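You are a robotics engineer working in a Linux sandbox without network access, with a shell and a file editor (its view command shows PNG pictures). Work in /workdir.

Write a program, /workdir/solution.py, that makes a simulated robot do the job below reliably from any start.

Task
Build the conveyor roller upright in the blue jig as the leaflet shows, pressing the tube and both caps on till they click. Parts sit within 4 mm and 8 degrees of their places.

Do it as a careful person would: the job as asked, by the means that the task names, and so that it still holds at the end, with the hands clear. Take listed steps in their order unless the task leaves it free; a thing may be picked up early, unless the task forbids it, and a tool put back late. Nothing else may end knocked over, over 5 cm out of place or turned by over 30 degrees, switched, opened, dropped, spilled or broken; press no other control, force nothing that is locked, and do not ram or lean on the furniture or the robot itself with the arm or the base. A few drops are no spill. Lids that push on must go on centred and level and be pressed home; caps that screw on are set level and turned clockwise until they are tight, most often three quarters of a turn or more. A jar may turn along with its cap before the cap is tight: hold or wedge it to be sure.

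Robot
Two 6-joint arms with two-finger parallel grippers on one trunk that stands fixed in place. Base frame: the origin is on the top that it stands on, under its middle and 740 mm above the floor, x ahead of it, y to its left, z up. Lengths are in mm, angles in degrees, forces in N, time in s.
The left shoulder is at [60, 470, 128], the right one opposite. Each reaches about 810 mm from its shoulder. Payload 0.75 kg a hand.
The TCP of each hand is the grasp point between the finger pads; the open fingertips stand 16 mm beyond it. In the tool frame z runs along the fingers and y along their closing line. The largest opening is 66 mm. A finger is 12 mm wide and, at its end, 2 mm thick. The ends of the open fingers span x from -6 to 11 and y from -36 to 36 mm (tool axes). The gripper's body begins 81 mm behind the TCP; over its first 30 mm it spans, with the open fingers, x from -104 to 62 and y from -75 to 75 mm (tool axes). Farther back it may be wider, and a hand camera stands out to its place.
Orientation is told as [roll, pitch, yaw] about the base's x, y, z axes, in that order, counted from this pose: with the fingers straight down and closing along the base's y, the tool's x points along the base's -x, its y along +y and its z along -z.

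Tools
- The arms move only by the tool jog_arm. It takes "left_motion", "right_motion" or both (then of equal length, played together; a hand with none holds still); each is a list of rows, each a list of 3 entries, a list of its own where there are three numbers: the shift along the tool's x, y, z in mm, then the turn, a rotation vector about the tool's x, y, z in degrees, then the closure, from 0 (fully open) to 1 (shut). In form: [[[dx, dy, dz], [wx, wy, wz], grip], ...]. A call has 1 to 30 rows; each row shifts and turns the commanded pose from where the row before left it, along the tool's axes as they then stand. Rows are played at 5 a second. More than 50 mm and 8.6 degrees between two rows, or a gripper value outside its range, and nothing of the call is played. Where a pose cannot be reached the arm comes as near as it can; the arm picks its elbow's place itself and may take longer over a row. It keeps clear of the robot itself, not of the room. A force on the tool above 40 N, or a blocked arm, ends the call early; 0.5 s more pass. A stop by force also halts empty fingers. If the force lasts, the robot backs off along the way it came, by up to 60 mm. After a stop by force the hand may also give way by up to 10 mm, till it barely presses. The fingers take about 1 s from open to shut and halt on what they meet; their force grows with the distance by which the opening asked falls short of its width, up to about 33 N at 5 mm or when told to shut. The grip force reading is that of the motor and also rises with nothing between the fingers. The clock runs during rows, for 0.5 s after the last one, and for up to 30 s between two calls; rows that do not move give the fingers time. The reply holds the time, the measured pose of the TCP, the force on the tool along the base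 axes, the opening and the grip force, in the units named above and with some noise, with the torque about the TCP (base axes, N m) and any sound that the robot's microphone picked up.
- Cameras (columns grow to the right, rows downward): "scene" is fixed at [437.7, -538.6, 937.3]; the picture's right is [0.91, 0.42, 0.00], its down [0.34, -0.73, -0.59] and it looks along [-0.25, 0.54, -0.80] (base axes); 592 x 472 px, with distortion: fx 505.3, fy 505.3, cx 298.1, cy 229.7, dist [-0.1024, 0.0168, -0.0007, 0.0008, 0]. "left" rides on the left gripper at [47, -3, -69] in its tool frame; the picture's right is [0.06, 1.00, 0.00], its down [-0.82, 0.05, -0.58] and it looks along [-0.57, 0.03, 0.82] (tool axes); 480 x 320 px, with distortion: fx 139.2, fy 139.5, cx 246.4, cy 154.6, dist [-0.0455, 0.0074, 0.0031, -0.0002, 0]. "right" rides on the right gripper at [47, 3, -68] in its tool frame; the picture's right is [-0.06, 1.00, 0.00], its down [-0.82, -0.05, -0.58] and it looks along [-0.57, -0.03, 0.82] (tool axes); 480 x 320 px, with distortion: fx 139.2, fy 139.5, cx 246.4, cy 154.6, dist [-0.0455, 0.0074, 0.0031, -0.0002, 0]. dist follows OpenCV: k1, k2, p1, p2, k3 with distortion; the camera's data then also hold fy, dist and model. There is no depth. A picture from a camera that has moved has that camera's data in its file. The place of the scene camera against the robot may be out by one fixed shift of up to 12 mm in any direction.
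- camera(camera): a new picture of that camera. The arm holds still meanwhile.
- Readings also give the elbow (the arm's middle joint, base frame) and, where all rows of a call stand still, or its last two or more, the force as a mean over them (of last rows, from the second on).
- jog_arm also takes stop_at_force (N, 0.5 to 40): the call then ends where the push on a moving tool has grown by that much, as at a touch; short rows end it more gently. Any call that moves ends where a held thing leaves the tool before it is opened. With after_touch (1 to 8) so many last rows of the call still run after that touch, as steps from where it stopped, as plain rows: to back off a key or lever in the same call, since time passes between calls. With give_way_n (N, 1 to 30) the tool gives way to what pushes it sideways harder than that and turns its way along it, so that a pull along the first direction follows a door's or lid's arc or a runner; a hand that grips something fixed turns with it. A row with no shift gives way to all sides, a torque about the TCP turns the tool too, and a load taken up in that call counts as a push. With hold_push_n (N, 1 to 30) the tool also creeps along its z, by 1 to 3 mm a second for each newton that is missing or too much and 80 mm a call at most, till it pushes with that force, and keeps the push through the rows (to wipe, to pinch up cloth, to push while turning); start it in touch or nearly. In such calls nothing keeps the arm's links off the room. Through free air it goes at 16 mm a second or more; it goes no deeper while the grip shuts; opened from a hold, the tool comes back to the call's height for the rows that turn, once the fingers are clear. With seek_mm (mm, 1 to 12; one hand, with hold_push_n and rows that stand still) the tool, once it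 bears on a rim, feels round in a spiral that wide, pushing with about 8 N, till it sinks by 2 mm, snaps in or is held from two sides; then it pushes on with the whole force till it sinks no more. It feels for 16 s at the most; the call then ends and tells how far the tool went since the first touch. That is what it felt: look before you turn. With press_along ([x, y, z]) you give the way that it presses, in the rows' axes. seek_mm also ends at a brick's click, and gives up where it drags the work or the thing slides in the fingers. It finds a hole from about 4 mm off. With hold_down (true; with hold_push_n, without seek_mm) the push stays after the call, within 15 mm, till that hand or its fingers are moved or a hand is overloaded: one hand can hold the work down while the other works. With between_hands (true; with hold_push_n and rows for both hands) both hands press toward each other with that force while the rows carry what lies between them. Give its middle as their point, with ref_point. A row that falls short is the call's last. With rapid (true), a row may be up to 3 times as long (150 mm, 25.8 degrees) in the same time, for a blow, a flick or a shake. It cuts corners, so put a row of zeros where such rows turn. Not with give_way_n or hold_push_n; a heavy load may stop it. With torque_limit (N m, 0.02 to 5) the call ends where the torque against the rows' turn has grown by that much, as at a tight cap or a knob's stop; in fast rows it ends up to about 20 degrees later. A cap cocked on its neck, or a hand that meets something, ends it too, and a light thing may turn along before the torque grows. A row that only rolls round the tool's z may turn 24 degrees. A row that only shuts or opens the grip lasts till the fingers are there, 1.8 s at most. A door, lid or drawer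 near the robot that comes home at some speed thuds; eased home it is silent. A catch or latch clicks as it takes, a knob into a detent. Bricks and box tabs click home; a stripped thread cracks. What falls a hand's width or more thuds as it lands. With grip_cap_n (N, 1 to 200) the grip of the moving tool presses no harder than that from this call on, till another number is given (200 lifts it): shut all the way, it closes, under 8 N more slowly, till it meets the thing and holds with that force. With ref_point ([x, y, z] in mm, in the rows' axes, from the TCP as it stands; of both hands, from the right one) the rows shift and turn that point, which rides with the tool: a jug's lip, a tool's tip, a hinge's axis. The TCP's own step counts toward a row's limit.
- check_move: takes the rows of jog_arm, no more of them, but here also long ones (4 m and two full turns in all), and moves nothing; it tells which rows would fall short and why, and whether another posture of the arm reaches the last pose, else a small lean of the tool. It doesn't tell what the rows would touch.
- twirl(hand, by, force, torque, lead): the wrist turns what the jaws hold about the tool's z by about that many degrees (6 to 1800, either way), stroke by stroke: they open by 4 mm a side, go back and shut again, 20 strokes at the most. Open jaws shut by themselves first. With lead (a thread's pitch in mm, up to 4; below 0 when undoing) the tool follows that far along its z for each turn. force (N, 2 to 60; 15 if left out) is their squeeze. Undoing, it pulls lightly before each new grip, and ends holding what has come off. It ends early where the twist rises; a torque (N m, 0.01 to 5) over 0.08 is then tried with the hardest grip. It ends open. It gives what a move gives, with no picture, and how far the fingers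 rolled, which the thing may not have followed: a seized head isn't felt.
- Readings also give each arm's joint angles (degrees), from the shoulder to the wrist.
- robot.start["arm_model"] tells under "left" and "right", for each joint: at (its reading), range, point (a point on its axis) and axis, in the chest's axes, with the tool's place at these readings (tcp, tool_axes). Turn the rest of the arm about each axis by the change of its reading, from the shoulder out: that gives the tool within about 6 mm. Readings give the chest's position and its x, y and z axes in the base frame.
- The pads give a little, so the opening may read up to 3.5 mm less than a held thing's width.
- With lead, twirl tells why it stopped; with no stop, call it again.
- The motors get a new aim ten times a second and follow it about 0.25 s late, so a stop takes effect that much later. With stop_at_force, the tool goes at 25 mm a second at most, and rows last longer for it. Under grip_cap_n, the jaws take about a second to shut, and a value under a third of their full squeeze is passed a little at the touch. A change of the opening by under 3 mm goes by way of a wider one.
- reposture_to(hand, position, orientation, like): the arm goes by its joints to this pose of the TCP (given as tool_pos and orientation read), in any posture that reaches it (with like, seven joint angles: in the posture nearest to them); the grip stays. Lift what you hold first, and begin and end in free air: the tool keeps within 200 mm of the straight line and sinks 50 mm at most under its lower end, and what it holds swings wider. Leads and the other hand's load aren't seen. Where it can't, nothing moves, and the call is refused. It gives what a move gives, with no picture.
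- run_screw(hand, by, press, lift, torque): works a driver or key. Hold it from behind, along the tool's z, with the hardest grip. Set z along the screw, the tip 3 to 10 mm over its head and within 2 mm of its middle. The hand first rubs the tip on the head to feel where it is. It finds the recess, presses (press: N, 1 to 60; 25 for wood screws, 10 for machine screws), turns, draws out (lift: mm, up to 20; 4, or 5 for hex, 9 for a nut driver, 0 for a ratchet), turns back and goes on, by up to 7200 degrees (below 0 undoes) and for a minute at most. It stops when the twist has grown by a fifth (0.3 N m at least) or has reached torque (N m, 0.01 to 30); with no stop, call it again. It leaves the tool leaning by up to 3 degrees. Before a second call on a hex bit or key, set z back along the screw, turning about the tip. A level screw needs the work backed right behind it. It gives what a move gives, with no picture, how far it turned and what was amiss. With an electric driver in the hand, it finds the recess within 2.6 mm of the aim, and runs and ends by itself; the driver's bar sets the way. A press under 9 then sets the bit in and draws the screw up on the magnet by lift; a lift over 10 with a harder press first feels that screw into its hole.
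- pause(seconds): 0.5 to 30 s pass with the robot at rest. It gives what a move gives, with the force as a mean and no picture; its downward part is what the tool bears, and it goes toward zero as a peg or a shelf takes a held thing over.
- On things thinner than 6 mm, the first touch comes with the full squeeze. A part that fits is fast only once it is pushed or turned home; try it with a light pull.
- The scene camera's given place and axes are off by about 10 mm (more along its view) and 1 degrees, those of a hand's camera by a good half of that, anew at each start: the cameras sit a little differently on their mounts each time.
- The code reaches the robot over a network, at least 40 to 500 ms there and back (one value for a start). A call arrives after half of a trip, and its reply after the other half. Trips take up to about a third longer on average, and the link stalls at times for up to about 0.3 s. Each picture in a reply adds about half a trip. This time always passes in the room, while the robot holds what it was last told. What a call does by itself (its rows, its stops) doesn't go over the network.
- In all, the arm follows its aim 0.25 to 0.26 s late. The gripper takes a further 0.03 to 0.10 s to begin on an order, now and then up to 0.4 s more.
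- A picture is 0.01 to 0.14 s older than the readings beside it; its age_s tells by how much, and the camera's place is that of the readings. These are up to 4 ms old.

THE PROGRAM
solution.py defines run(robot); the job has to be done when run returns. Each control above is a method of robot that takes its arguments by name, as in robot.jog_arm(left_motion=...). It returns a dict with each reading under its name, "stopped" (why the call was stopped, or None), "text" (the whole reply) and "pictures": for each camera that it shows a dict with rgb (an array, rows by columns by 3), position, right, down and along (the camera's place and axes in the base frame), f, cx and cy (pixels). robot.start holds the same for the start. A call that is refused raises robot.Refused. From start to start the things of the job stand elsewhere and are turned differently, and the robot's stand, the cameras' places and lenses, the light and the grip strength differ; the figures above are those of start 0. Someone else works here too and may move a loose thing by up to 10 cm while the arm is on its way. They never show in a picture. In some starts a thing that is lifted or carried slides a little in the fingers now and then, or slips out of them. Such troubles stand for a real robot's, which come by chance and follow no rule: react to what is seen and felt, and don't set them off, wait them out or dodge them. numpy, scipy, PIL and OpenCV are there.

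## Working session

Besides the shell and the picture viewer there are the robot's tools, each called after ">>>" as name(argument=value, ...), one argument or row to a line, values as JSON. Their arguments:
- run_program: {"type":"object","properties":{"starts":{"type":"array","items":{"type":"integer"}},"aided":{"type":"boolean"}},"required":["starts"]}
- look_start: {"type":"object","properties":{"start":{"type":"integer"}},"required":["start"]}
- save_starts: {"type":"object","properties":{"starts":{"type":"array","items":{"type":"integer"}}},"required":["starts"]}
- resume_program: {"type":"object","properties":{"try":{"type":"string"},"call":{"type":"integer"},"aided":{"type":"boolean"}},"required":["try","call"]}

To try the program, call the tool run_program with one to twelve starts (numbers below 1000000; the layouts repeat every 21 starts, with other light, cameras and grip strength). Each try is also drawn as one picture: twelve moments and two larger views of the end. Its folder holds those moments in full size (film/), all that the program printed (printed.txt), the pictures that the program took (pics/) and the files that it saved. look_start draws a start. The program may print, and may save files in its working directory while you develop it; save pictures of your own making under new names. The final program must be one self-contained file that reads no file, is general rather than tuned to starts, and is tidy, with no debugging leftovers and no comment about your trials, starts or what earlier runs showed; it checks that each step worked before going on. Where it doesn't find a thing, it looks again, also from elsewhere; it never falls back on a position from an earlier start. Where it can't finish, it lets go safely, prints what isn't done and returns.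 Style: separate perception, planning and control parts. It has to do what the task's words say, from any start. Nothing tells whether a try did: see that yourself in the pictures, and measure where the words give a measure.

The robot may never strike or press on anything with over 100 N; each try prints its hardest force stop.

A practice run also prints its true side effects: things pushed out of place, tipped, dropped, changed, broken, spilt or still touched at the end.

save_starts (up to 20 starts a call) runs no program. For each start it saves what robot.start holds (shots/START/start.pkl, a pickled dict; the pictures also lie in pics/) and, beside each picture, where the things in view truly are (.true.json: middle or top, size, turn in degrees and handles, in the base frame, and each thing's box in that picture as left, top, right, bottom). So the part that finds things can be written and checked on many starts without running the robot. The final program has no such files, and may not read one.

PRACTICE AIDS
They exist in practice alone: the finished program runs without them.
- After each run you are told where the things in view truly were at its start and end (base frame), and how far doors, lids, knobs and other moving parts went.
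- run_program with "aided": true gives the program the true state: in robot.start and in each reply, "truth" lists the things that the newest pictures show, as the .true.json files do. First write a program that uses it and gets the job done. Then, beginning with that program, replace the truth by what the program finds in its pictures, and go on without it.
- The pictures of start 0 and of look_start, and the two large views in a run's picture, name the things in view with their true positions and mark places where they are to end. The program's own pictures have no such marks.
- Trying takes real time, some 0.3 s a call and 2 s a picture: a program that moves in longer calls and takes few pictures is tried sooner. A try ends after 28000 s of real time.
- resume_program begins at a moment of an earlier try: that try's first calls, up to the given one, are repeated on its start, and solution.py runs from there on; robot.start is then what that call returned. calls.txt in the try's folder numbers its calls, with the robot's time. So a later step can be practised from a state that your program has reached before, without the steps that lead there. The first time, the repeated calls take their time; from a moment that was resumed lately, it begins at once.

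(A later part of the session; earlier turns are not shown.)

```bash
cd /workdir/dev; cat src/30_vision* src/33_track*
```

```text
# ---------------------------------------------------------------------------------------------
# Perception: pictures, and fitting shapes to their edges
# ---------------------------------------------------------------------------------------------

def sample(image, pixels):
    flat = np.nan_to_num(pixels).reshape(-1, 2).clip(-10, 2000).astype(np.float32)
    grid = np.zeros((-(-len(flat) // 1024) * 1024 or 1024, 2), np.float32)
    grid[:len(flat)] = flat
    values = cv2.remap(image, grid.reshape(-1, 1024, 2), None, cv2.INTER_LINEAR, borderMode=cv2.BORDER_REPLICATE)
    return values.reshape(len(grid), -1)[:len(flat)].reshape(pixels.shape[:-1] + image.shape[2:])


class View:
    """One picture with its lens and the pose of its `camera`.

    That of a hand also has the hand's `eye`, its pose as read (`reading`) and as believed (`tool`), and its `fingers`.
    """

    def __init__(self, picture):
        self.rgb = picture["rgb"]
        u, _, v = np.linalg.svd(np.c_[picture["right"], picture["down"], picture["along"]])
        self.camera = Pose(picture["position"], u @ v)
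        self.focal = vec(picture["f"], picture.get("fy", picture["f"]))
        self.middle = vec(picture["cx"], picture["cy"])
        self.dist = np.array(picture.get("dist", np.zeros(5)), float)
        self.size = vec(*self.rgb.shape[1::-1])
        self.eye = self.reading = self.tool = self.fingers = None
        tones = np.sqrt(self.rgb.astype(np.float32) + 8) * 20
        self.tones = cv2.GaussianBlur(tones, (0, 0), 0.6)

    def project(self, local):
        """Pixels of points given in the camera's frame; those behind or far aside land off the picture."""
        depth = np.maximum(local[..., 2], 1e-6)
        x, y = local[..., 0] / depth, local[..., 1] / depth
        r2 = x * x + y * y
        k1, k2, p1, p2, k3 = self.dist
        limit = 2.0 * ((self.size / 2 / self.focal) ** 2).sum()
        q = np.minimum(r2, limit)
        scale, skew = 1 + q * (k1 + q * (k2 + q * k3)), r2 < limit
        return np.stack([x * scale + skew * (2 * p1 * x * y + p2 * (r2 + 2 * x * x)),
                         y * scale + skew * (p1 * (r2 + 2 * y * y) + 2 * p2 * x * y)], -1) * self.focal + self.middle

    def rays(self, pixels):
        """Directions of the pixels in the camera's frame."""
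        lens = vec([self.focal[0], 0, self.middle[0]], [0, self.focal[1], self.middle[1]], [0, 0, 1])
        flat = cv2.undistortPoints(pixels[:, None], lens, self.dist)[:, 0]
        return unit(np.c_[flat, np.ones(len(flat))])

    def inside(self, pixels, border=2.0):
        return ((pixels > border) & (pixels < self.size - 1 - border)).all(-1)

    def trace(self, camera, bodies, index):
        """The visible outline of one of the bodies (shape, pose): its points, pixels and pixel normals."""
        shape, pose = bodies[index]
        points, tangents = shape.outline(pose.local(camera.p))
        relative = camera.inverse() @ pose
        pixels = self.project(relative.apply(points))
        along = self.project(relative.apply(points + 0.1 * tangents)) - pixels
        seen = self.inside(pixels)
        for k, (other, place) in enumerate(bodies):
            where, eye = place.local(pose.apply(points)), place.local(camera.p)
            if k == index:
                seen &= ~other.hides(where, eye)
            elif norm(place.local(pose.p)[:2]) < 12 and not isinstance(other, Fingers):
                seen &= ~other.hides(where, eye, 0.3)
            else:
                seen &= ~other.hides(where, eye, 1.2)
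        points, pixels, normals = points[seen], pixels[seen], unit(np.c_[along[:, 1], -along[:, 0]][seen] + 1e-12)
        # A far edge that runs close beside a near one would be taken for it.
        gaps, depth = pixels[:, None] - pixels, np.linalg.norm(relative.apply(points), axis=1)
        beside = (abs(abs((gaps * normals).sum(-1)) - 1.5) < 1.3) & ((gaps * gaps).sum(-1) < 20)
        seen = ~(beside & (depth[:, None] > depth + 40)).any(1)
        return points[seen], pixels[seen], normals[seen]

    def slope(self, pixels, normals):
        """How sharply the colour changes across an edge supposed at these pixels."""
        side = 1.2 * normals[..., ::-1] * vec(1, -1)
        step = sum(sample(self.tones, pixels + k * side + 0.5 * normals) - sample(self.tones, pixels + k * side - 0.5 * normals)
                   for k in (-1, 0, 1))
        return np.linalg.norm(step, axis=-1) / 3

    def edges(self, pixels, normals, reach):
        """Offset along each normal to the likeliest edge within reach, and its strength."""
        t = np.arange(-reach - 0.5, reach + 0.51, 0.25)
        g = self.slope(pixels[:, None] + t[:, None] * normals[:, None], normals[:, None])
        g = (g[:, :-2] + 2 * g[:, 1:-1] + g[:, 2:]) / 4
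        a, b, c, t = g[:, :-2], g[:, 1:-1], g[:, 2:], t[2:-2]
        score = np.where((b >= a) & (b >= c), np.sqrt(b) * np.exp(-0.5 * (t / reach) ** 2), 0)
        at = np.arange(len(g)), score.argmax(1)
        offset = t[at[1]] + 0.125 * (a[at] - c[at]) / np.minimum(a[at] - 2 * b[at] + c[at], -1e-6)
        return offset, np.where(score[at] > 0, b[at], 0)


class Fit:
    """Fits parameters so that outlines lie on edges.

    `scene(x)` gives (view, camera pose, bodies) for each picture. The first `fitted` bodies are fitted and the
    others only hide things. The parameters are expected near zero, with that covariance. Afterwards `support`
    tells for each body what share of its outline lies on edges.
    """

    FAINT = 4.0      # weakest slope that counts as an edge
    NOISE = 0.6      # px; generous, as neighbouring points err together
    BUDGET = 5000    # candidates in a scan
    RIVALS = 4       # of these, how many are followed up

    def __init__(self, scene, fitted, covariance):
        self.scene, self.fitted, self.covariance = scene, fitted, covariance
        self.prior = np.linalg.inv(covariance)
        self.x = np.zeros(len(covariance))
        self.support, self.shown = np.zeros(fitted), np.zeros(fitted)

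    def traces(self, which):
        traces = [Trace(i, k, view, *view.trace(camera, bodies, k))
                  for i, (view, camera, bodies) in enumerate(self.scene(self.x)) for k in which]
        return [trace for trace in traces if len(trace.points) > 3]

    def flow(self, traces):
        """How the outline points move in the pictures with each parameter."""
        def pixels(x):
            scene = [(camera.inverse(), bodies) for _, camera, bodies in self.scene(x)]
            return np.vstack([t.view.project((scene[t.picture][0] @ scene[t.picture][1][t.body][1]).apply(t.points))
                              for t in traces])

        return (np.array([pixels(self.x + 0.01 * e) for e in np.eye(len(self.x))]) - pixels(self.x)) / 0.01

    def scan(self, body, strong):
        """Tries all the likely changes that move the body most. Returns the few with most edges under its outline."""
        traces = self.traces([body])
        if not traces:
            return [self.x]
        flow, root = self.flow(traces), np.linalg.cholesky(self.covariance)
        across = (flow * np.vstack([t.normals for t in traces])).sum(-1) / np.sqrt(flow.shape[1])
        ways, sizes, _ = np.linalg.svd(root.T @ across, full_matrices=False)
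        ways, sizes, step = root @ ways[:, :3], sizes[:3], 0.7
        while np.prod(2 * (3.5 * sizes / step).astype(int) + 1) > self.BUDGET:
            step *= 1.1
        grid = grid_of(*((3.5, step / size) for size in sizes))
        changes = grid @ ways.T
        x, first = self.x + changes, 0
        score = -(x @ self.prior * x).sum(1)
        for t in traces:
            moved = t.pixels + np.tensordot(changes, flow[:, first:first + len(t.points)], 1)
            score += np.sqrt(t.view.slope(moved, t.normals).clip(max=strong) / strong).sum(1)
            first += len(t.points)
        peaks = []
        while len(peaks) < self.RIVALS and np.isfinite(score.max()):
            best = score.argmax()
            peaks.append(x[best])
            score[np.linalg.norm((grid - grid[best]) * sizes, axis=1) < 2 + step] = -np.inf
        return peaks

    def refine(self, x, bodies, reaches):
        self.x = x
        for reach in reaches:
            traces = self.traces(range(bodies))
            if not traces:
                break
            offset, strength = np.hstack([t.view.edges(t.pixels, t.normals, reach) for t in traces])
            jacobian = (self.flow(traces) * np.vstack([t.normals for t in traces])).sum(-1).T
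            trust = (strength > self.FAINT) * np.minimum(strength / (3 * self.FAINT), 1) / self.NOISE ** 2
            step = np.zeros(len(self.x))
            for width in (reach, 0.6 * reach, 0.35 * reach, 0.3 * reach, 0.3 * reach):
                weight = trust / (1 + ((offset - jacobian @ step) / width) ** 2) ** 2
                information = jacobian.T @ (weight[:, None] * jacobian) + self.prior
                step = np.linalg.solve(information, jacobian.T @ (weight * offset) - self.prior @ self.x)
            self.x, self.covariance = self.x + step, np.linalg.inv(information)
            good = (strength > self.FAINT) & (abs(offset - jacobian @ step) < 0.7)
            owner = np.concatenate([[t.body] * len(t.points) for t in traces])
            self.shown = np.bincount(owner, minlength=self.fitted)
            self.support = np.bincount(owner, good, self.fitted) / np.maximum(self.shown, 1)
        return self

    @property
    def share(self):
        return self.support @ self.shown / max(self.shown.sum(), 12)

    @property
    def merit(self):
        return (self.support - 0.4) @ self.shown - self.x @ self.prior @ self.x

    def solve(self, strong=25.0):
        """Finds the bodies one after the other, each narrowing the search for the next. Returns the best fit."""
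        fits = [self]
        for body in range(self.fitted):
            rivals = [copy(fit).refine(x, body + 1, (2.5, 1.75)) for fit in fits for x in fit.scan(body, strong)]
            rivals.sort(key=lambda fit: -fit.merit)
            fits = rivals[:1] + [fit for fit in rivals if abs(fit.x - rivals[0].x).max() > 1.5
                                 and fit.merit > rivals[0].merit - 20][:1]
        return fits[0].refine(fits[0].x, self.fitted, (1.5, 1.25))


Trace = namedtuple("Trace", "picture body view points pixels normals")


# ---------------------------------------------------------------------------------------------
# Perception: measuring things against the hand
# ---------------------------------------------------------------------------------------------

WELL_SEEN = 0.42      # share of an outline that has to lie on edges


def covariance_of(*spreads):
    return np.diag(np.hstack(spreads) ** 2.0)


def best_fit(scene, fitted, usual, wide):
    """The fit within the usual covariance, unless that is poor and one within the wide one is clearly better."""
    fit = Fit(scene, fitted, usual).solve()
    if wide is None or fit.share > 0.68:
        return fit
    other = Fit(scene, fitted, wide).solve()
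    return other if other.merit > fit.merit + 0.08 * fit.shown.sum() else fit


class Eye:
    """A hand's camera: where it sits on the gripper (`mount`), and how that is turned against its readings (`skew`)."""

    def __init__(self, picture, reading):
        self.nominal = self.mount = reading.inverse() @ View(picture).camera
        self.skew = Pose()
        self.skews = []              # as measured in other postures

    def forget_posture(self):
        """Goes back to the skew that is usual for this hand."""
        self.skews = self.skews + [rotvec(self.skew.R)]
        self.skew = Pose(R=turn(np.median(self.skews, 0)))

    def view(self, picture, opening):
        view = View(picture)
        view.eye, view.reading, view.fingers = self, view.camera @ self.nominal.inverse(), Fingers(opening)
        self.place(view)
        return view

    def place(self, view):
        view.tool = view.reading @ self.skew
        view.camera = view.tool @ self.mount

    def calibrate(self, views):
        """Finds the mount from the fingers in the pictures. Returns whether they showed well."""
        def mount(x):
            return self.nominal @ Pose(x[:3], turn(x[3:]))

        fit = Fit(lambda x: [(view, mount(x), [(view.fingers, Pose())]) for view in views], 1,
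                  covariance_of(4.5, 4.5, 8, [0.4] * 3)).solve(strong=50.0)
        self.mount = mount(fit.x)
        for view in views:
            self.place(view)
        return fit.support[0] > 0.6


class Target:
    """Bodies that stand one on the other, followed from picture to picture as one arm's readings place them.

    Unknown are their common shift and yaw, the skew of the hand, and the lean and the rise of each body.
    """

    def __init__(self, eye, bodies, spread):
        eye.forget_posture()
        self.eye, self.bodies = eye, [bodies[0]]
        self.last = self.fit = None      # the reading and the fit of the last picture taken in
        self.covariance = covariance_of(spread, spread, 4, 6, 1.4, 1.4, 1.0, 0.05, 0.05, 0.05)
        for body in bodies[1:]:
            self.add(body)

    def add(self, body, lean=0.6, rise=0.3):
        self.bodies = self.bodies + [body]
        self.covariance = block_diag(self.covariance, covariance_of(lean, lean, rise))

    def remove_last(self):
        self.bodies, self.covariance = self.bodies[:-1], self.covariance[:-3, :-3]

    @property
    def base(self):
        return self.bodies[0][1]

    @property
    def last_pose(self):
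        return self.bodies[-1][1]

    @property
    def last_shape(self):
        return self.bodies[-1][0]

    def pose_of(self, shape):
        return dict(self.bodies)[shape]

    def gate_of(self, shape):
        return self.pose_of(shape).apply(shape.gate * UP)

    def placed(self, x):
        pivot = self.bodies[0][0].middle(self.base)
        return [(shape, pose.turned(vec(*own[:2], x[3] * (k == 0)), pivot).shifted(x[:3] + own[2] * UP))
                for k, ((shape, pose), own) in enumerate(zip(self.bodies, x[7:].reshape(-1, 3)))]

    def drift(self, reading):
        """What the readings' errors may have changed by since the last picture."""
        step = Pose() if self.last is None else self.last.inverse() @ reading
        way = norm(step.p) + 3 * norm(rotvec(step.R))
        return covariance_of([0.2 + 0.015 * way] * 3, 0, [0.08 + 0.004 * way] * 3, [0] * 3 * len(self.bodies))

    def update(self, view, load=None, key=None):
        """Takes in a picture, if the bodies show well in it and the `key` shape among them. Returns whether they did."""
        in_hand = [(view.fingers, Pose())] + ([(load.part.shape, load.pose)] if load else [])

        def skew(x):
            return self.eye.skew @ Pose(R=turn(x[4:7]))

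        def scene(x):
            tool = view.reading @ skew(x)
            return [(view, tool @ self.eye.mount, self.placed(x) + [(shape, tool @ pose) for shape, pose in in_hand])]

        covariance = self.covariance + self.drift(view.reading)
        doubt = covariance_of(5, 5, 4, 5, 2, 2, 0, [0] * 3 * len(self.bodies))
        fit = best_fit(scene, len(self.bodies), covariance, covariance + doubt if key else None)
        keys = [k for k, (shape, _) in enumerate(self.bodies) if shape is key]
        if fit.share < WELL_SEEN or (fit.support[keys] < 0.75 * WELL_SEEN).any():
            return False
        self.bodies, self.eye.skew = self.placed(fit.x), skew(fit.x)
        self.covariance, self.last, self.fit = fit.covariance, view.reading, fit
        return True


class Load:
    """A part in the fingers, with its pose in the tool frame."""

    def __init__(self, part, pose):
        self.part, self.pose = part, pose

    @property
    def points(self):
        return self.pose.apply(self.part.shape.hull)

    @property
    def slant(self):
        return float(slant_of(self.pose.axis, np.eye(3)))

    def update(self, view):
        """Measures how the part sits now, for it may have slid. Returns whether it showed well."""
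        def pose(slide, x):
            return self.pose.shifted(-slide * self.pose.axis).turned(x[3:], PADS).shifted(x[:3])

        def fit(slide):
            return best_fit(lambda x: [(view, view.eye.mount, [(self.part.shape, pose(slide, x)), (view.fingers, Pose())])],
                            1, covariance_of(1.5, 0.6, 2, 1.2, 2, 1.2), None if slide else covariance_of(5, 0.8, 7, 2, 8, 2))

        spare = self.part.shape.height - self.pose.local(PADS)[2]
        fits = {slide: fit(slide) for slide in np.arange(0, max(spare, 1), 11)}
        slide = max(fits, key=lambda slide: fits[slide].merit - 4 * (slide > 0))
        if fits[slide].share < WELL_SEEN:
            return False
        self.pose = pose(slide, fits[slide].x)
        return True
```

```bash
cd /workdir/dev; cat src/35_spot* src/37_survey*
```

```text
# ---------------------------------------------------------------------------------------------
# Perception: spotting things on the bench by their colour and silhouette
# ---------------------------------------------------------------------------------------------

WORK_AREA = vec([-130, -440], [700, 600])
AROUND = np.array([[np.cos(a), np.sin(a)] for a in np.radians(np.arange(0, 360, 30))])


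def ramp(x, zero, one):
    return np.clip((x - zero) / (one - zero), 0, 1)


def colour_classes(rgb, seen):
    """How well each pixel fits each class; colours are judged against the green of the bench."""
    logs = cv2.GaussianBlur(np.log(rgb.astype(np.float32) + 6), (0, 0), 0.5)

    def tones(values):
        return values[..., 0] - values[..., 1], values[..., 2] - values[..., 1], values.mean(-1)

    red, blue, light = tones(logs)
    green = (red + blue < -0.18) & (red < -0.02) & (light > 3.9)
    red, blue, light = tones(logs - (np.median(logs[green], 0) if green.sum() > 200 else vec(4.83, 5.0, 4.83)))
    neutral = ramp(red, 0.07, 0.12) * ramp(red, 0.38, 0.28) * ramp(blue - red, 0.18, 0.1) * ramp(blue - red, -0.3, -0.2)
    classes = np.zeros((DARK + 1,) + light.shape, np.float32)
    classes[SEEN] = 1
    classes[BENCH] = ramp(red, 0.13, 0.08) * ramp(abs(blue), 0.19, 0.13) * ramp(light, -1.0, -0.65)
    classes[OTHER] = 1 - classes[BENCH]
    classes[BLUE] = ramp(blue - red, 0.1, 0.2) * ramp(blue, 0.14, 0.22)
    classes[YELLOW] = ramp(red, 0.05, 0.15) * ramp(blue, -0.12, -0.3)
    classes[RED] = ramp(red, 0.4, 0.6) * ramp(blue, -0.3, -0.15)
    classes[WHITE] = neutral * ramp(light, -0.3, 0.0) * ramp(blue - red, 0.0, -0.05)
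    classes[PAPER] = cv2.morphologyEx(classes[WHITE], cv2.MORPH_CLOSE, np.ones((17, 17))) * classes[OTHER]
    classes[GREY] = neutral * ramp(light, 0.2, 0.0) * ramp(light, -1.2, -0.9)
    classes[BLACK] = ramp(light, -0.65, -0.95)
    classes[DARK] = np.maximum(neutral * ramp(light, 0.2, 0.0), ramp(light, -0.4, -0.7) * ramp(red, 0.6, 0.4))
    return np.pad(classes * seen, ((0, 0), (1, 1), (1, 1)))


class Colours:
    """A picture's colour classes, leaving out what the given bodies (shape, pose) hide."""

    def __init__(self, view, hiders=()):
        self.view = view
        columns, rows = np.meshgrid(np.arange(1.5, view.size[0], 4), np.arange(1.5, view.size[1], 4))
        rays = view.rays(np.stack([columns, rows], -1).reshape(-1, 2)) @ view.camera.R.T
        points = view.camera.p + rays * (view.camera.p[2] / np.maximum(-rays[:, 2:], 0.2))
        seen = np.ones(len(points), bool)
        for shape, pose in hiders:
            seen &= ~shape.hides(pose.local(points), pose.local(view.camera.p), 3.0)
        seen = cv2.resize(seen.reshape(rows.shape).astype(np.float32), view.rgb.shape[1::-1])
        self.classes = colour_classes(view.rgb, seen)

    def pixels(self, points):
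        return self.view.project(self.view.camera.local(points))

    def at(self, pixels, colour):
        index = np.clip(pixels + 1.5, 0, self.view.size + 1).astype(int)
        return self.classes[colour, index[..., 1], index[..., 0]]

    def match(self, shape, attitude, places):
        """For the shape in that attitude at each of the places: the shares of it that are in sight, and of its colour."""
        points, normals, colours = shape.skin
        pixels = self.pixels(places[:, None] + attitude.apply(points))
        area = (unit(self.view.camera.p - places - attitude.p) @ attitude.R @ normals.T).clip(min=0)
        seen = (area * self.at(pixels, SEEN)).sum(1) + 1e-6
        return seen / area.sum(1), (area * self.at(pixels, colours)).sum(1) / seen

    def likeness(self, shape, attitude, places):
        """From 0 to 1: how much the picture looks as if the shape lay in that attitude at each of the places."""
        in_sight, within = self.match(shape, attitude, places)
        hull = self.pixels(places[:, None] + attitude.apply(shape.hull))
        corners = np.take_along_axis(hull, (hull @ AROUND.T).argmax(1)[..., None], 1)
        sides = np.roll(corners, -1, 1) - corners
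        length = np.linalg.norm(sides, axis=-1) + 1e-6
        margin = 1.2 + 0.025 * np.ptp(corners, axis=1).min(1)[:, None, None]
        rim = corners + margin * sides[..., ::-1] * vec(1, -1) / length[..., None]
        rim = np.stack([rim + share * sides for share in (0.2, 0.5, 0.8)])
        free = (length * self.at(rim, BENCH)).sum((0, 2))
        foreign = (length * (self.at(rim, OTHER) - self.at(rim, shape.colour))).sum((0, 2))
        around = (free + 0.5 * np.minimum(foreign, free)) / ((length * self.at(rim, SEEN)).sum((0, 2)) + 1e-6)
        return within * around * ramp(in_sight, 0.5, 0.9)

    def spot(self, shape, attitudes, allowed, most=2):
        """The likeliest sightings of the shape among the places that `allowed` passes, best first."""
        step = max(shape.radius / 2.5, 4.0)
        places = np.stack(np.meshgrid(*(np.arange(a, b, step) for a, b in WORK_AREA.T), [0.0]), -1).reshape(-1, 3)
        probes = self.pixels(places[:, None] + circle(0.8 * shape.radius, shape.radius / 2, 5)[0])
        places = places[self.at(probes, shape.colour).max(1) > 0.5]
        places = places[allowed(places)]
        if not len(places):
            return []
        scores = np.array([self.likeness(shape, attitude, places) for attitude in attitudes])
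        sightings = []
        while len(sightings) < most and scores.max() > 0.2:
            k, i = np.unravel_index(scores.argmax(), scores.shape)
            near = places[i] + level_grid(step, step, step / 4)
            fine = self.likeness(shape, attitudes[k], near)
            place = near[fine > fine.max() - 0.02].mean(0)
            sight = place - self.view.camera.p
            sightings.append(Sighting(attitudes[k].shifted(place), place, fine.max(), 0.025 * (sight @ sight) / -sight[2]))
            scores[:, np.linalg.norm(places - place, axis=1) < 50] = 0
        return sightings


Sighting = namedtuple("Sighting", "pose place score error")


def standing(yaws=(0,)):
    return [Pose(R=turn(yaw * UP)) for yaw in yaws]


def lying(shape, yaws, tilts):
    return [shape.resting(swivel(yaw, tilt)) for yaw in yaws for tilt in tilts]


def possible_attitudes(shape):
    """The ways in which a part that has fallen may have come to rest."""
    if shape is SPINDLE:
        return lying(shape, range(0, 180, 3), shape.tilts)
    if shape is TUBE:
        return standing() + lying(shape, range(0, 180, 15), shape.tilts)
    return standing() + lying(shape, range(0, 360, 30), shape.tilts) + [shape.flipped(Pose())]


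def agreed(sightings):
    """The sighting that most of the others bear out, moved to their mean place, with their summed merit."""
    best = None
    for one in sightings:
        group = [s for s in sightings if norm(s.place - one.place) < 15 + 1.5 * max(s.error, one.error)]
        merit = sum(s.score ** 3 for s in group)
        weights = [s.score ** 3 / s.error ** 2 for s in group]
        lead, place = group[int(np.argmax(weights))], np.average([s.place for s in group], 0, weights)
        if best is None or merit > best.score:
            best = Sighting(lead.pose.shifted(place - lead.place), place, merit, lead.error)
    return best


def spot_leaflet(pictures):
    """The pose of the leaflet that fits all the pictures (as Colours) best, and how well it fits."""
    def fit(yaw, places, count, gap):
        across, upward = np.linspace(-0.9, 0.9, count + 1), np.linspace(0.08, 0.92, count)
        inner, outer = (np.vstack([LEAFLET.on_face(vec(-1, 1) * (1 + out / 210), upward),
                                   LEAFLET.on_face(across, [-out / 300, 1 + out / 300])]) for out in (-gap, gap))
        R, total = turn(yaw * UP), 0
        for picture in pictures:
            facing = (picture.view.camera.p - places - R @ LEAFLET.FOOT) @ (R @ LEAFLET.NORMAL) > 0
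            face, within, beyond = (picture.pixels(places[:, None] + points @ R.T)
                                    for points in (LEAFLET.on_face(across, upward), inner, outer))
            border = picture.at(within, PAPER) * (picture.at(beyond, SEEN) + picture.at(beyond, BENCH) - 2 * picture.at(beyond, PAPER))
            total = total + facing * (border.mean(1) + (0.3 * picture.at(face, WHITE) - picture.at(face, BENCH)).mean(1))
        return total.max(), yaw, places[total.argmax()]

    everywhere = level_grid(600, 400, 40) + vec(100, 0, 0)
    best = max((fit(yaw, everywhere, 3, 35) for yaw in range(0, 360, 12)), key=lambda f: f[0])
    for half in (100, 50, 25):
        places = best[2] + level_grid(half, half, half / 5)
        best = max((fit(best[1] + k * half / 25, places, 8, half / 4) for k in range(-4, 5)), key=lambda f: f[0])
    return Pose(best[2], turn(best[1] * UP)), best[0]


# ---------------------------------------------------------------------------------------------
# Perception: what stands where on the bench
# ---------------------------------------------------------------------------------------------

SURE = 0.5      # likeness from which a sighting is believed


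def colours_of(view, hiders=()):
    return Colours(view, list(hiders) + ([(view.fingers, view.tool)] if view.eye else []))


def off_the_robot(places):
    x, y = places[:, 0], places[:, 1]
    return (np.hypot(x, y) > 50) & (np.hypot(x - 60, abs(y) - 470) > 110)


def attitudes_of(shape):
    return standing({JIG: range(0, 90, 10), HOLDER: range(0, 180, 30)}.get(shape, (0,)))


def adjust(views, sightings):
    """Corrects the cameras and the hands' skews so that the views agree; returns the place of each shape.

    `sightings` lists for each shape (index of the view, sighting).
    """
    eyes = list(dict.fromkeys(view.eye for view in views))
    spread = np.hstack([[4, 4, 3, 3, 3, 3] if eye else [10, 10, 10, 0.7, 0.7, 0.7] for eye in eyes] + [0.3] * 3 * len(views))
    heights = [shape.plate[2] if shape.plate else shape.height / 2 for shape in sightings]
    rays = [(k, i, unit(views[i].camera.local(s.place + heights[k] * UP)), s.score)
            for k, group in enumerate(sightings.values()) for i, s in group]

    def parts_of(x):
        shared, own, places = np.split(x, [6 * len(eyes), len(spread)])
        return dict(zip(eyes, shared.reshape(-1, 6))), own.reshape(-1, 3), places.reshape(-1, 2)

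    def cameras(shared, own):
        for view, wobble in zip(views, own):
            change = Pose(shared[view.eye][:3], turn(shared[view.eye][3:] + wobble))
            yield view.tool @ change @ view.eye.mount if view.eye else view.camera @ change

    def misfit(x):
        shared, own, places = parts_of(x)
        poses = list(cameras(shared, own))
        off = np.array([(unit(poses[i].local([*places[k], heights[k]])) - ray) * score / 0.006 for k, i, ray, score in rays])
        return np.r_[(off / (1 + (off * off).sum(1, keepdims=True) / 4) ** 0.25).ravel(), x[:len(spread)] / spread]

    guess = [np.mean([s.place[:2] for _, s in group], 0) for group in sightings.values()]
    shared, own, places = parts_of(least_squares(misfit, np.hstack([0 * spread] + guess), max_nfev=15).x)
    for view, camera in zip(views, list(cameras(shared, own))):
        view.camera = camera
    for eye in filter(None, eyes):
        eye.skew = eye.skew @ Pose(R=turn(shared[eye][3:]))
    return {shape: vec(*place, 0) for shape, place in zip(sightings, places)}


def spot_all(pictures):
    """The poses of the jig, the holder and the standing parts that the pictures (as Colours) show, by shape."""
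    sightings, poses = {}, {}
    for shape in [JIG, HOLDER] + [part.shape for part in PARTS[1:]]:
        seen = [(i, s) for i, picture in enumerate(pictures) for s in picture.spot(shape, attitudes_of(shape), off_the_robot)]
        best = agreed([s._replace(error=2 * s.error) for _, s in seen])
        group = [(i, s) for i, s in seen if s.score > 0.9 * SURE and norm(s.place - best.place) < 25 + 3 * s.error]
        if group:
            sightings[shape], poses[shape] = group, best.pose
    places = adjust([picture.view for picture in pictures], sightings) if sightings else {}
    return {shape: Pose(place, poses[shape].R) for shape, place in places.items()}


def spot_near(picture, shape, attitudes, place, within, taken=(), least=SURE):
    """The best sighting within that distance of the place and not on the `taken` bodies, if it can be believed."""
    def allowed(places):
        near = np.linalg.norm((places - place)[:, :2], axis=1) < within
        return near & off_the_robot(places) & (gap_to(places + 10 * UP, taken) > 0)

    return next((s for s in picture.spot(shape, attitudes, allowed, most=1) if s.score > least), None)


def spot_lost(picture, shape, taken, mirages):
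    """Sightings of the shape in any attitude, other than on the `taken` bodies and at the `mirages`."""
    def allowed(places):
        fresh = np.all([np.linalg.norm((places - mirage)[:, :2], axis=1) > 25 for mirage in mirages], 0)
        return fresh & off_the_robot(places) & (gap_to(places + 15 * UP, taken) > 0)

    return [s for s in picture.spot(shape, possible_attitudes(shape), allowed) if s.score > 0.8 * SURE]


def recognise(pictures, shape, place):
    """The pose of a part near that place, in the attitude whose outline fits one hand's pictures best, or None."""
    best, pose = 0, None
    for attitude in possible_attitudes(shape):
        sighting = spot_near(pictures[0], shape, [attitude], place, 45, least=0.6 * SURE)
        if sighting:
            target = Target(copy(pictures[0].view.eye), [(shape, sighting.pose)], 4)
            fits = [target.fit for picture in pictures if target.update(picture.view)]
            merit = sum(fit.merit for fit in fits)
            if merit > best and max(fit.share for fit in fits) > 0.52:
                best, pose = merit, target.base
    return pose


def shows_colour(view, shape, pose):
    """Whether the picture has the shape's colours where it is supposed to be."""
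    view.eye.place(view)
    return colours_of(view).match(shape, Pose(R=pose.R), pose.p[None])[1][0] > 0.55
```

```bash
cd /workdir/dev; cat src/40_plan*
```

```text
# ---------------------------------------------------------------------------------------------
# Planning: what stands where, how to grip, and which way to go
# ---------------------------------------------------------------------------------------------

MAST = [(vec(0, 0, 0), vec(0, 0, 20), 45), (vec(0, 0, 20), vec(-4, 0, 90), 36),
        (vec(0, 0, 80), vec(-105, 0, 400), 23), (vec(-105, 0, 400), vec(-150, 0, 720), 26)]
ARM_BASE = Shape([(110, 0, 16), (72, 16, 150)], DARK)
GRIPPER = np.array([(x, y, -97, 16) for x in (-88, -54, -20, 14, 46) for y in (-59, -30, 0, 30, 59)
                    if abs(y) < 40 or -30 < x < 30]
                   + [(46, 0, -78, 22), (-80, 0, -125, 34), (0, 0, -125, 45), (0, 0, -165, 40)], float)
FINGER = vec([4, 2, 11, 6], [2, 4, -1, 9], [1, 8, -16, 12], [0, 14, -33, 16], [-2, 20, -53, 21], [-2, 20, -72, 23])
YAWS = np.arange(-165.0, 181, 15)
SLANTS = np.arange(-180.0, 180, 5)
MOUNTABLE = (SLANTS >= -40) & (SLANTS <= 60)
HANGING = 170.0      # where a fallen spindle is gripped, so that it swings upright as it is lifted
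DETOUR = 6.0         # the cost of putting a part down and gripping it again
APPROACH = 24.0      # how far above its first gate a part is brought up


class Cell:
    """What is known about the things on the bench."""

    def __init__(self):
        self.jig = self.holder = self.leaflet = None
        self.loose = {}              # part: its pose, for the parts that lie about
        self.mounted = []            # the parts that are home in the jig

    def stack(self, jig=None):
        jig = jig or self.jig
        return [(JIG, jig)] + [(part.shape, jig.shifted(part.seat * UP)) for part in self.mounted]

    def surroundings(self, without=None):
        """All bodies (shape, pose) other than the stack and the part left out."""
        bodies = [(HOLDER, self.holder), (LEAFLET, self.leaflet)]
        bodies += [(part.shape, pose) for part, pose in self.loose.items() if part != without]
        return [body for body in bodies if body[1] is not None]


def rod_distance(points, a, b):
    share = np.clip((points - a) @ (b - a) / ((b - a) @ (b - a)), 0, 1)
    return np.linalg.norm(points - a - share[..., None] * (b - a), axis=-1)


def gap_to(points, bodies, rods=()):
    """How far the points are from the nearest of the bodies and rods (end, end, radius)."""
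    gaps = [shape.distance(pose.local(points)) for shape, pose in bodies]
    gaps += [rod_distance(points, a, b) - radius for a, b, radius in rods]
    return np.min(gaps, 0) if gaps else np.full(points.shape[:-1], np.inf)


def slant_of(axis, R):
    """The lean that a hand with axes R would need, for a part gripped with that axis to stand upright."""
    return np.degrees(np.arctan2(-R[..., 0] @ axis, -R[..., 2] @ axis))


def tip_depth(lean):
    """How far the fingertips reach below the pads."""
    lean = np.radians(np.minimum(abs(lean), 60))
    return 7 * np.cos(lean) + 5 * np.sin(lean)


def gripping(part, pose, yaw, lean, along=None):
    """The stance(s) in which the part is gripped when it has that pose, so far `along` its axis.

    Unless told, a part that stands is gripped for mounting, and one that has fallen is gripped for turning it over.
    """
    yaw, lean = np.broadcast_arrays(yaw, lean)
    if along is None:
        along = part.tips + tip_depth(lean) if pose.stands else HANGING if part.shape is SPINDLE else part.shape.height / 2
    pads = pose.p + (along + 0 * lean)[..., None] * pose.axis
    pads[..., 2] = np.maximum(pads[..., 2], part.shape.bottom(pose) + tip_depth(lean) + 1.5)
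    return np.concatenate([pads - hand_axes(yaw, lean) @ PADS, yaw[..., None], lean[..., None]], -1)


def raised(stance, by):
    return stance + np.multiply.outer(by, vec(0, 0, 1, 0, 0)).reshape(np.shape(by) + (1,) * (stance.ndim - 1) + (5,))


def wide_for(part):
    """The opening with which the fingers go past the part."""
    return min(2 * part.shape.radius + 22, MAX_OPENING)


def hover_rise(part, pose):
    """How far above the grip the hand takes its first look."""
    return 75.0 + max(part.shape.height - part.tips - 16, 0) * pose.stands


def clear_rise(part, pose):
    """How far above the grip the fingertips are just clear of the part."""
    shape = part.shape
    return 9.0 + (shape.height - part.tips if pose.stands else shape.middle(pose)[2] - shape.bottom(pose) + 8)


def yaw_for(pose, yaw):
    """The yaw nearest to the given one at which the fingers close across a part with that pose."""
    return yaw + wrap(2 * (azimuth(pose.axis) - yaw)) / 2 if pose.lies else yaw


def peep_shift(part, yaw, lean):
    """The level shift of the hand that lets its camera see past a held part to what lies under it."""
    if part.shape is SPINDLE:      # its shiny foot only shows well against the jig's plate
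        far = np.interp(lean, (-20, 0, 30), (34, 28, 17))
    else:
        far = part.shape.radius + np.interp(lean, (-50, 0, 15, 30), (54, 14, 14, -10))
    return swivel(yaw, 0)[..., 0] * np.asarray(far)[..., None]


def lowest_foot(part, slant):
    """How low the hand can take the part's foot: to its seat, or till the spindle nears the palm."""
    return np.maximum(part.seat, SPINDLE_TOP - 80 - part.tips - tip_depth(slant))


def repetition(stances, tried):
    """The cost of being like stances that didn't work before."""
    gaps = (stances - earlier for earlier in tried)
    return sum(4 * np.exp(-(np.linalg.norm(gap[..., :2], axis=-1) / 50) ** 2 - (wrap(gap[..., 3]) / 30) ** 2
                          - (gap[..., 4] / 15) ** 2) for gap in gaps)


class Planner:
    """Judges stances and ways for one arm.

    `skew` is how its hand truly stands against its readings; `rods` stand for the other arm;
    `slack` scales what is kept in reserve from the joints' limits and from things.
    """

    def __init__(self, side, kin, skew, rods, cell, slack=1.0):
        self.side, self.kin, self.skew, self.cell, self.slack = side, kin, skew, cell, slack
        self.rods = MAST + rods
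        self.bases = [(ARM_BASE, Pose(kin.shoulder * vec(1, side, 0))) for side in (-1, 1)]

    def assess(self, stances, opening, bodies, straddled=(), load=None):
        """Joint angles and least clearance at the stances.

        The fingers may be close to the `straddled` bodies. `load` holds points of a held part, in the tool frame.
        """
        tool = pose_of(stances)
        q = self.kin.joints(tool @ self.skew.inverse())
        elbow, wrist, _ = self.kin.links(q)
        forearm = wrist[..., None, :] + np.linspace(0, 1, 7)[:, None] * (elbow - wrist)[..., None, :]
        spheres = np.vstack([GRIPPER] + [(FINGER + vec(0, opening / 2, 0, 0)) * vec(1, side, 1, 1) for side in (-1, 1)]
                            + ([] if load is None else [np.c_[load, 0 * load[:, 0]]]))
        centres = tool.p[..., None, :] + spheres[:, :3] @ np.swapaxes(tool.R, -1, -2)
        gripper = centres[..., :len(GRIPPER), :]
        gaps = [gap_to(centres, list(bodies) + self.bases, self.rods) - spheres[:, 3],
                3 * (gap_to(gripper, straddled) - GRIPPER[:, 3]) + 4, gripper[..., 2] - GRIPPER[:, 3],
                gap_to(forearm, list(bodies) + list(straddled), self.rods) - 32]
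        return q, np.concatenate(gaps, -1).min(-1)

    def strain(self, q, gap):
        """The cost of being near the joints' limits and near things."""
        margin = self.kin.margin(q)
        return (np.maximum(14 - margin, 0) / 4) ** 2 + (np.maximum(35 - gap, 0) / 7) ** 2

    def cost(self, stances, opening, bodies, straddled=()):
        """The cost of going through the stances (first index), infinite where that can't be done."""
        q, gap = self.assess(stances, opening, bodies, straddled)
        _, _, _, yaw, lean = np.moveaxis(self.kin.polar(stances[0]), -1, 0)
        ease = (yaw / 70) ** 2 + (lean / np.where(lean > 0, 17, 10)) ** 2 + (yaw * lean / 1200) ** 2
        possible = ((self.kin.margin(q) > 4 * self.slack) & (gap > 6 * self.slack)).all(0) & (np.ptp(q, axis=0).max(-1) < 100)
        return np.where(possible, self.strain(q, gap).max(0) + ease, np.inf)

    def holds(self, part, pose, slants=SLANTS, along=None, tried=()):
        """For each slant, the best stance for taking the part up or putting it down in that pose, and its cost."""
        yaws = azimuth(pose.axis) + vec(0, 180) if pose.lies else YAWS
        leans = wrap(slants[:, None] - slant_of(UP if part.shape is SPINDLE else pose.axis, hand_axes(yaws, 0)))
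        stances, costs = gripping(part, pose, yaws, leans, along), np.full(leans.shape, np.inf)
        usable = (leans > -52) & (leans < 62)
        if usable.any():
            rises = vec(0, 0.3, 1, 2.6 if part.shape is SPINDLE and pose.lies else 0.6) * hover_rise(part, pose)
            costs[usable] = self.cost(raised(stances[usable], rises), wide_for(part),
                                      self.cell.surroundings(part) + self.cell.stack(), [(part.shape, pose)])
        costs += repetition(stances, tried)
        return stances[np.arange(len(slants)), costs.argmin(1)], costs.min(1)

    def viewpoints(self, part, place, tried=()):
        """Two stances for a close look at a part near that place, from above and from further back, and their cost."""
        yaw, lean = (a.ravel() for a in np.meshgrid(YAWS, np.arange(-10.0, 31, 10)))
        height = 75 + np.clip(part.shape.height, 45, 100)
        stances = np.array([np.c_[place + height * UP - (back + 2 * lean[:, None]) * swivel(yaw, 0)[..., 0], yaw, lean]
                            for back in (0, 50)])
        costs = self.cost(stances, MAX_OPENING, self.cell.surroundings(part) + self.cell.stack()) + repetition(stances[0], tried)
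        return stances[:, costs.argmin()], costs.min()

    def mounts(self, part, slants, tried=()):
        """For each slant, the best yaw for putting the part on the stack, and its cost."""
        slants = np.asarray(slants, float)[:, None]
        above = gripping(part, self.cell.jig.shifted((part.entry + APPROACH) * UP), YAWS, slants)
        peeping, lowest, leaving = above.copy(), above.copy(), above.copy()
        peeping[..., :3] += peep_shift(part, YAWS, slants)
        lowest[..., 2] += lowest_foot(part, slants) - part.entry - APPROACH
        leaving[..., 2] = OVER_STACK
        costs = self.cost(np.stack([above, peeping, (above + lowest) / 2, lowest, leaving]), wide_for(part),
                          self.cell.surroundings(part), self.cell.stack()) + repetition(above, tried)
        return YAWS[costs.argmin(1)], np.where(abs(slants[:, 0]) < 80, costs.min(1), np.inf)

    def headroom(self, stance, opening, load=None):
        """How far the hand can go straight up from the stance."""
        rises = np.arange(0.0, 300, 5)
        bodies = [body for body in self.cell.surroundings() if body[0] is LEAFLET]
        q, gap = self.assess(raised(stance, rises), opening, bodies, load=load)
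        margin = self.kin.margin(q)
        return rises[np.cumprod((margin > min(2, margin[0] - 1)) & (gap > min(10, gap[0] - 2))).sum() - 1]

    def route(self, start, goal, opening, bodies, load=None):
        """Legs (arrays of stances) from one stance to another that keep clear of things, or None."""
        ends = self.kin.polar(np.array([start, goal]))
        ways = []
        for height in (0, 130, 190, 250, 300, 340):
            for radius in (900, 500, 430, 360, 290):
                vias = ends.clip(max=vec(radius, 999, 999, 999, 999), min=vec(0, -999, height, -999, -999))
                ways += [[ends[0], *vias, ends[1]], [ends[0], *vias * vec(1, 1, 1, 0, 0) + vec(0, 0, 0, 0, 10), ends[1]]]
        ways = np.unique(ways, axis=0)
        counts = (8, 22, 8)
        paths = self.kin.stance(np.concatenate(
            [np.linspace(ways[:, k], ways[:, k + 1], count, axis=1) for k, count in enumerate(counts)], 1))
        q, gap = self.assess(paths, opening, bodies, load=load)
        steps = np.diff(paths, axis=1)
        level = np.linalg.norm(steps[..., :2], axis=-1)
        length = np.hypot(level, steps[..., 2]) + 1.5 * abs(steps[..., 3:]).sum(-1)
        # Loose parts may have been moved since they were seen, so level travel is better done above them all.
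        ceiling = max([0] + [shape.height for shape, _ in bodies if shape in (PULLEY, TUBE, BEARING_CAP)]) + 25
        under = 16 if load is None else max(load[:, 2].max(), 16)
        low = ramp(paths[:, 1:, 2] - under, ceiling, ceiling - 50)
        cost = (length * (1 + 1.5 * self.strain(q, gap)[:, 1:]) + 2 * level * low).sum(1)
        margin = self.kin.margin(q)
        safe = ((gap.min(1) > np.minimum(12, gap[:, [0, -1]].min(1) - 2))
                & (margin.min(1) > np.minimum(1, margin[:, [0, -1]].min(1) - 1))
                & (abs(np.diff(q, axis=1)).max((1, 2)) < 50))
        if not safe.any():
            return None
        best = paths[np.where(safe, cost, np.inf).argmin()]
        return [leg for leg in np.split(best, np.cumsum(counts)[:-1]) if abs(leg[-1] - leg[0]).max() > 0.5]


# A move takes a part, gripped as if it had `pose`, either `direct` to the stack or to a rest on the bench.
Move = namedtuple("Move", "cost side pose stance direct")
# A rest is a pose on the bench, with the costs of holding the part there (by side and slant) and of going on from there.
Rest = namedtuple("Rest", "pose holds onward")


def free_places(cell, part, near, on_bench):
    """Some roomy places on the bench, well apart, for setting the part down."""
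    places = level_grid(200, 360, 20) + vec(220, 0, 0)
    bases = [(ARM_BASE, Pose([60, side * 470, 0])) for side in (-1, 1)]
    room = np.minimum(*(gap_to(places + z * UP, cell.surroundings(part) + cell.stack() + bases, MAST) for z in (5, 100)))
    merit = np.minimum(room, 90) - 0.1 * np.linalg.norm(places - cell.jig.p, axis=1) - 0.1 * np.linalg.norm(places - near, axis=1)
    merit[(room < max(part.shape.radius, part.shape.height / 2) + 22) | ~on_bench(places)] = -np.inf
    while np.isfinite(merit.max()):
        place = places[merit.argmax()]
        merit[np.linalg.norm(places - place, axis=1) < 70] = -np.inf
        yield place


def mount_costs(planners, part):
    """By side and slant, the cost of putting the part on the stack."""
    costs = np.full((len(planners), len(SLANTS)), np.inf)
    costs[:, MOUNTABLE] = [planner.mounts(part, SLANTS[MOUNTABLE])[1] for planner in planners]
    return costs


def rest_costs(rests):
    """By side and slant, the cost of going on by way of the best of the rests."""
    return np.min([rest.holds + rest.onward for rest in rests], 0) if rests else np.inf


def rests_for(planners, part, near, on_bench):
    """The rests for a part: standing, from where it goes to the stack, and lying, from where it is stood up."""
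    def holds(pose, along=None):
        return np.array([planner.holds(part, pose, along=along)[1] for planner in planners])

    def rests(attitudes, onward):
        for pose in (attitude.shifted(place) for place in places for attitude in attitudes):
            yield Rest(pose, holds(pose, part.shape.height / 2), DETOUR + min((holds(pose) + onward).min(), 500))

    places = list(islice(free_places(planners[0].cell, part, near, on_bench), 7))
    upright = list(rests(standing(), mount_costs(planners, part)))
    return upright + list(rests(lying(part.shape, range(0, 360, 30), part.shape.tilts[:1]), rest_costs(upright)))


def next_move(planners, part, on_bench, tried=()):
    """The next move for a loose part: straight to the stack if that goes well, else by way of the bench."""
    def moves(onward, direct):
        for held in (pose, part.shape.flipped(pose)) if part.reversible and pose.lies else (pose,):
            stances, costs = zip(*(planner.holds(part, held, tried=tried) for planner in planners))
            costs = np.array(costs) + onward
            side, slant = np.unravel_index(costs.argmin(), costs.shape)
            yield Move(costs[side, slant], planners[side].side, held, stances[side][slant], direct)

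    pose = planners[0].cell.loose[part]
    options = list(moves(mount_costs(planners, part) if pose.stands or part.shape is SPINDLE else np.inf, True))
    if options[0].cost > 10 and part.shape is not SPINDLE:
        options += moves(rest_costs(rests_for(planners, part, pose.p, on_bench)), False)
    best = min(options, key=lambda move: move.cost)
    return best if np.isfinite(best.cost) else None
```

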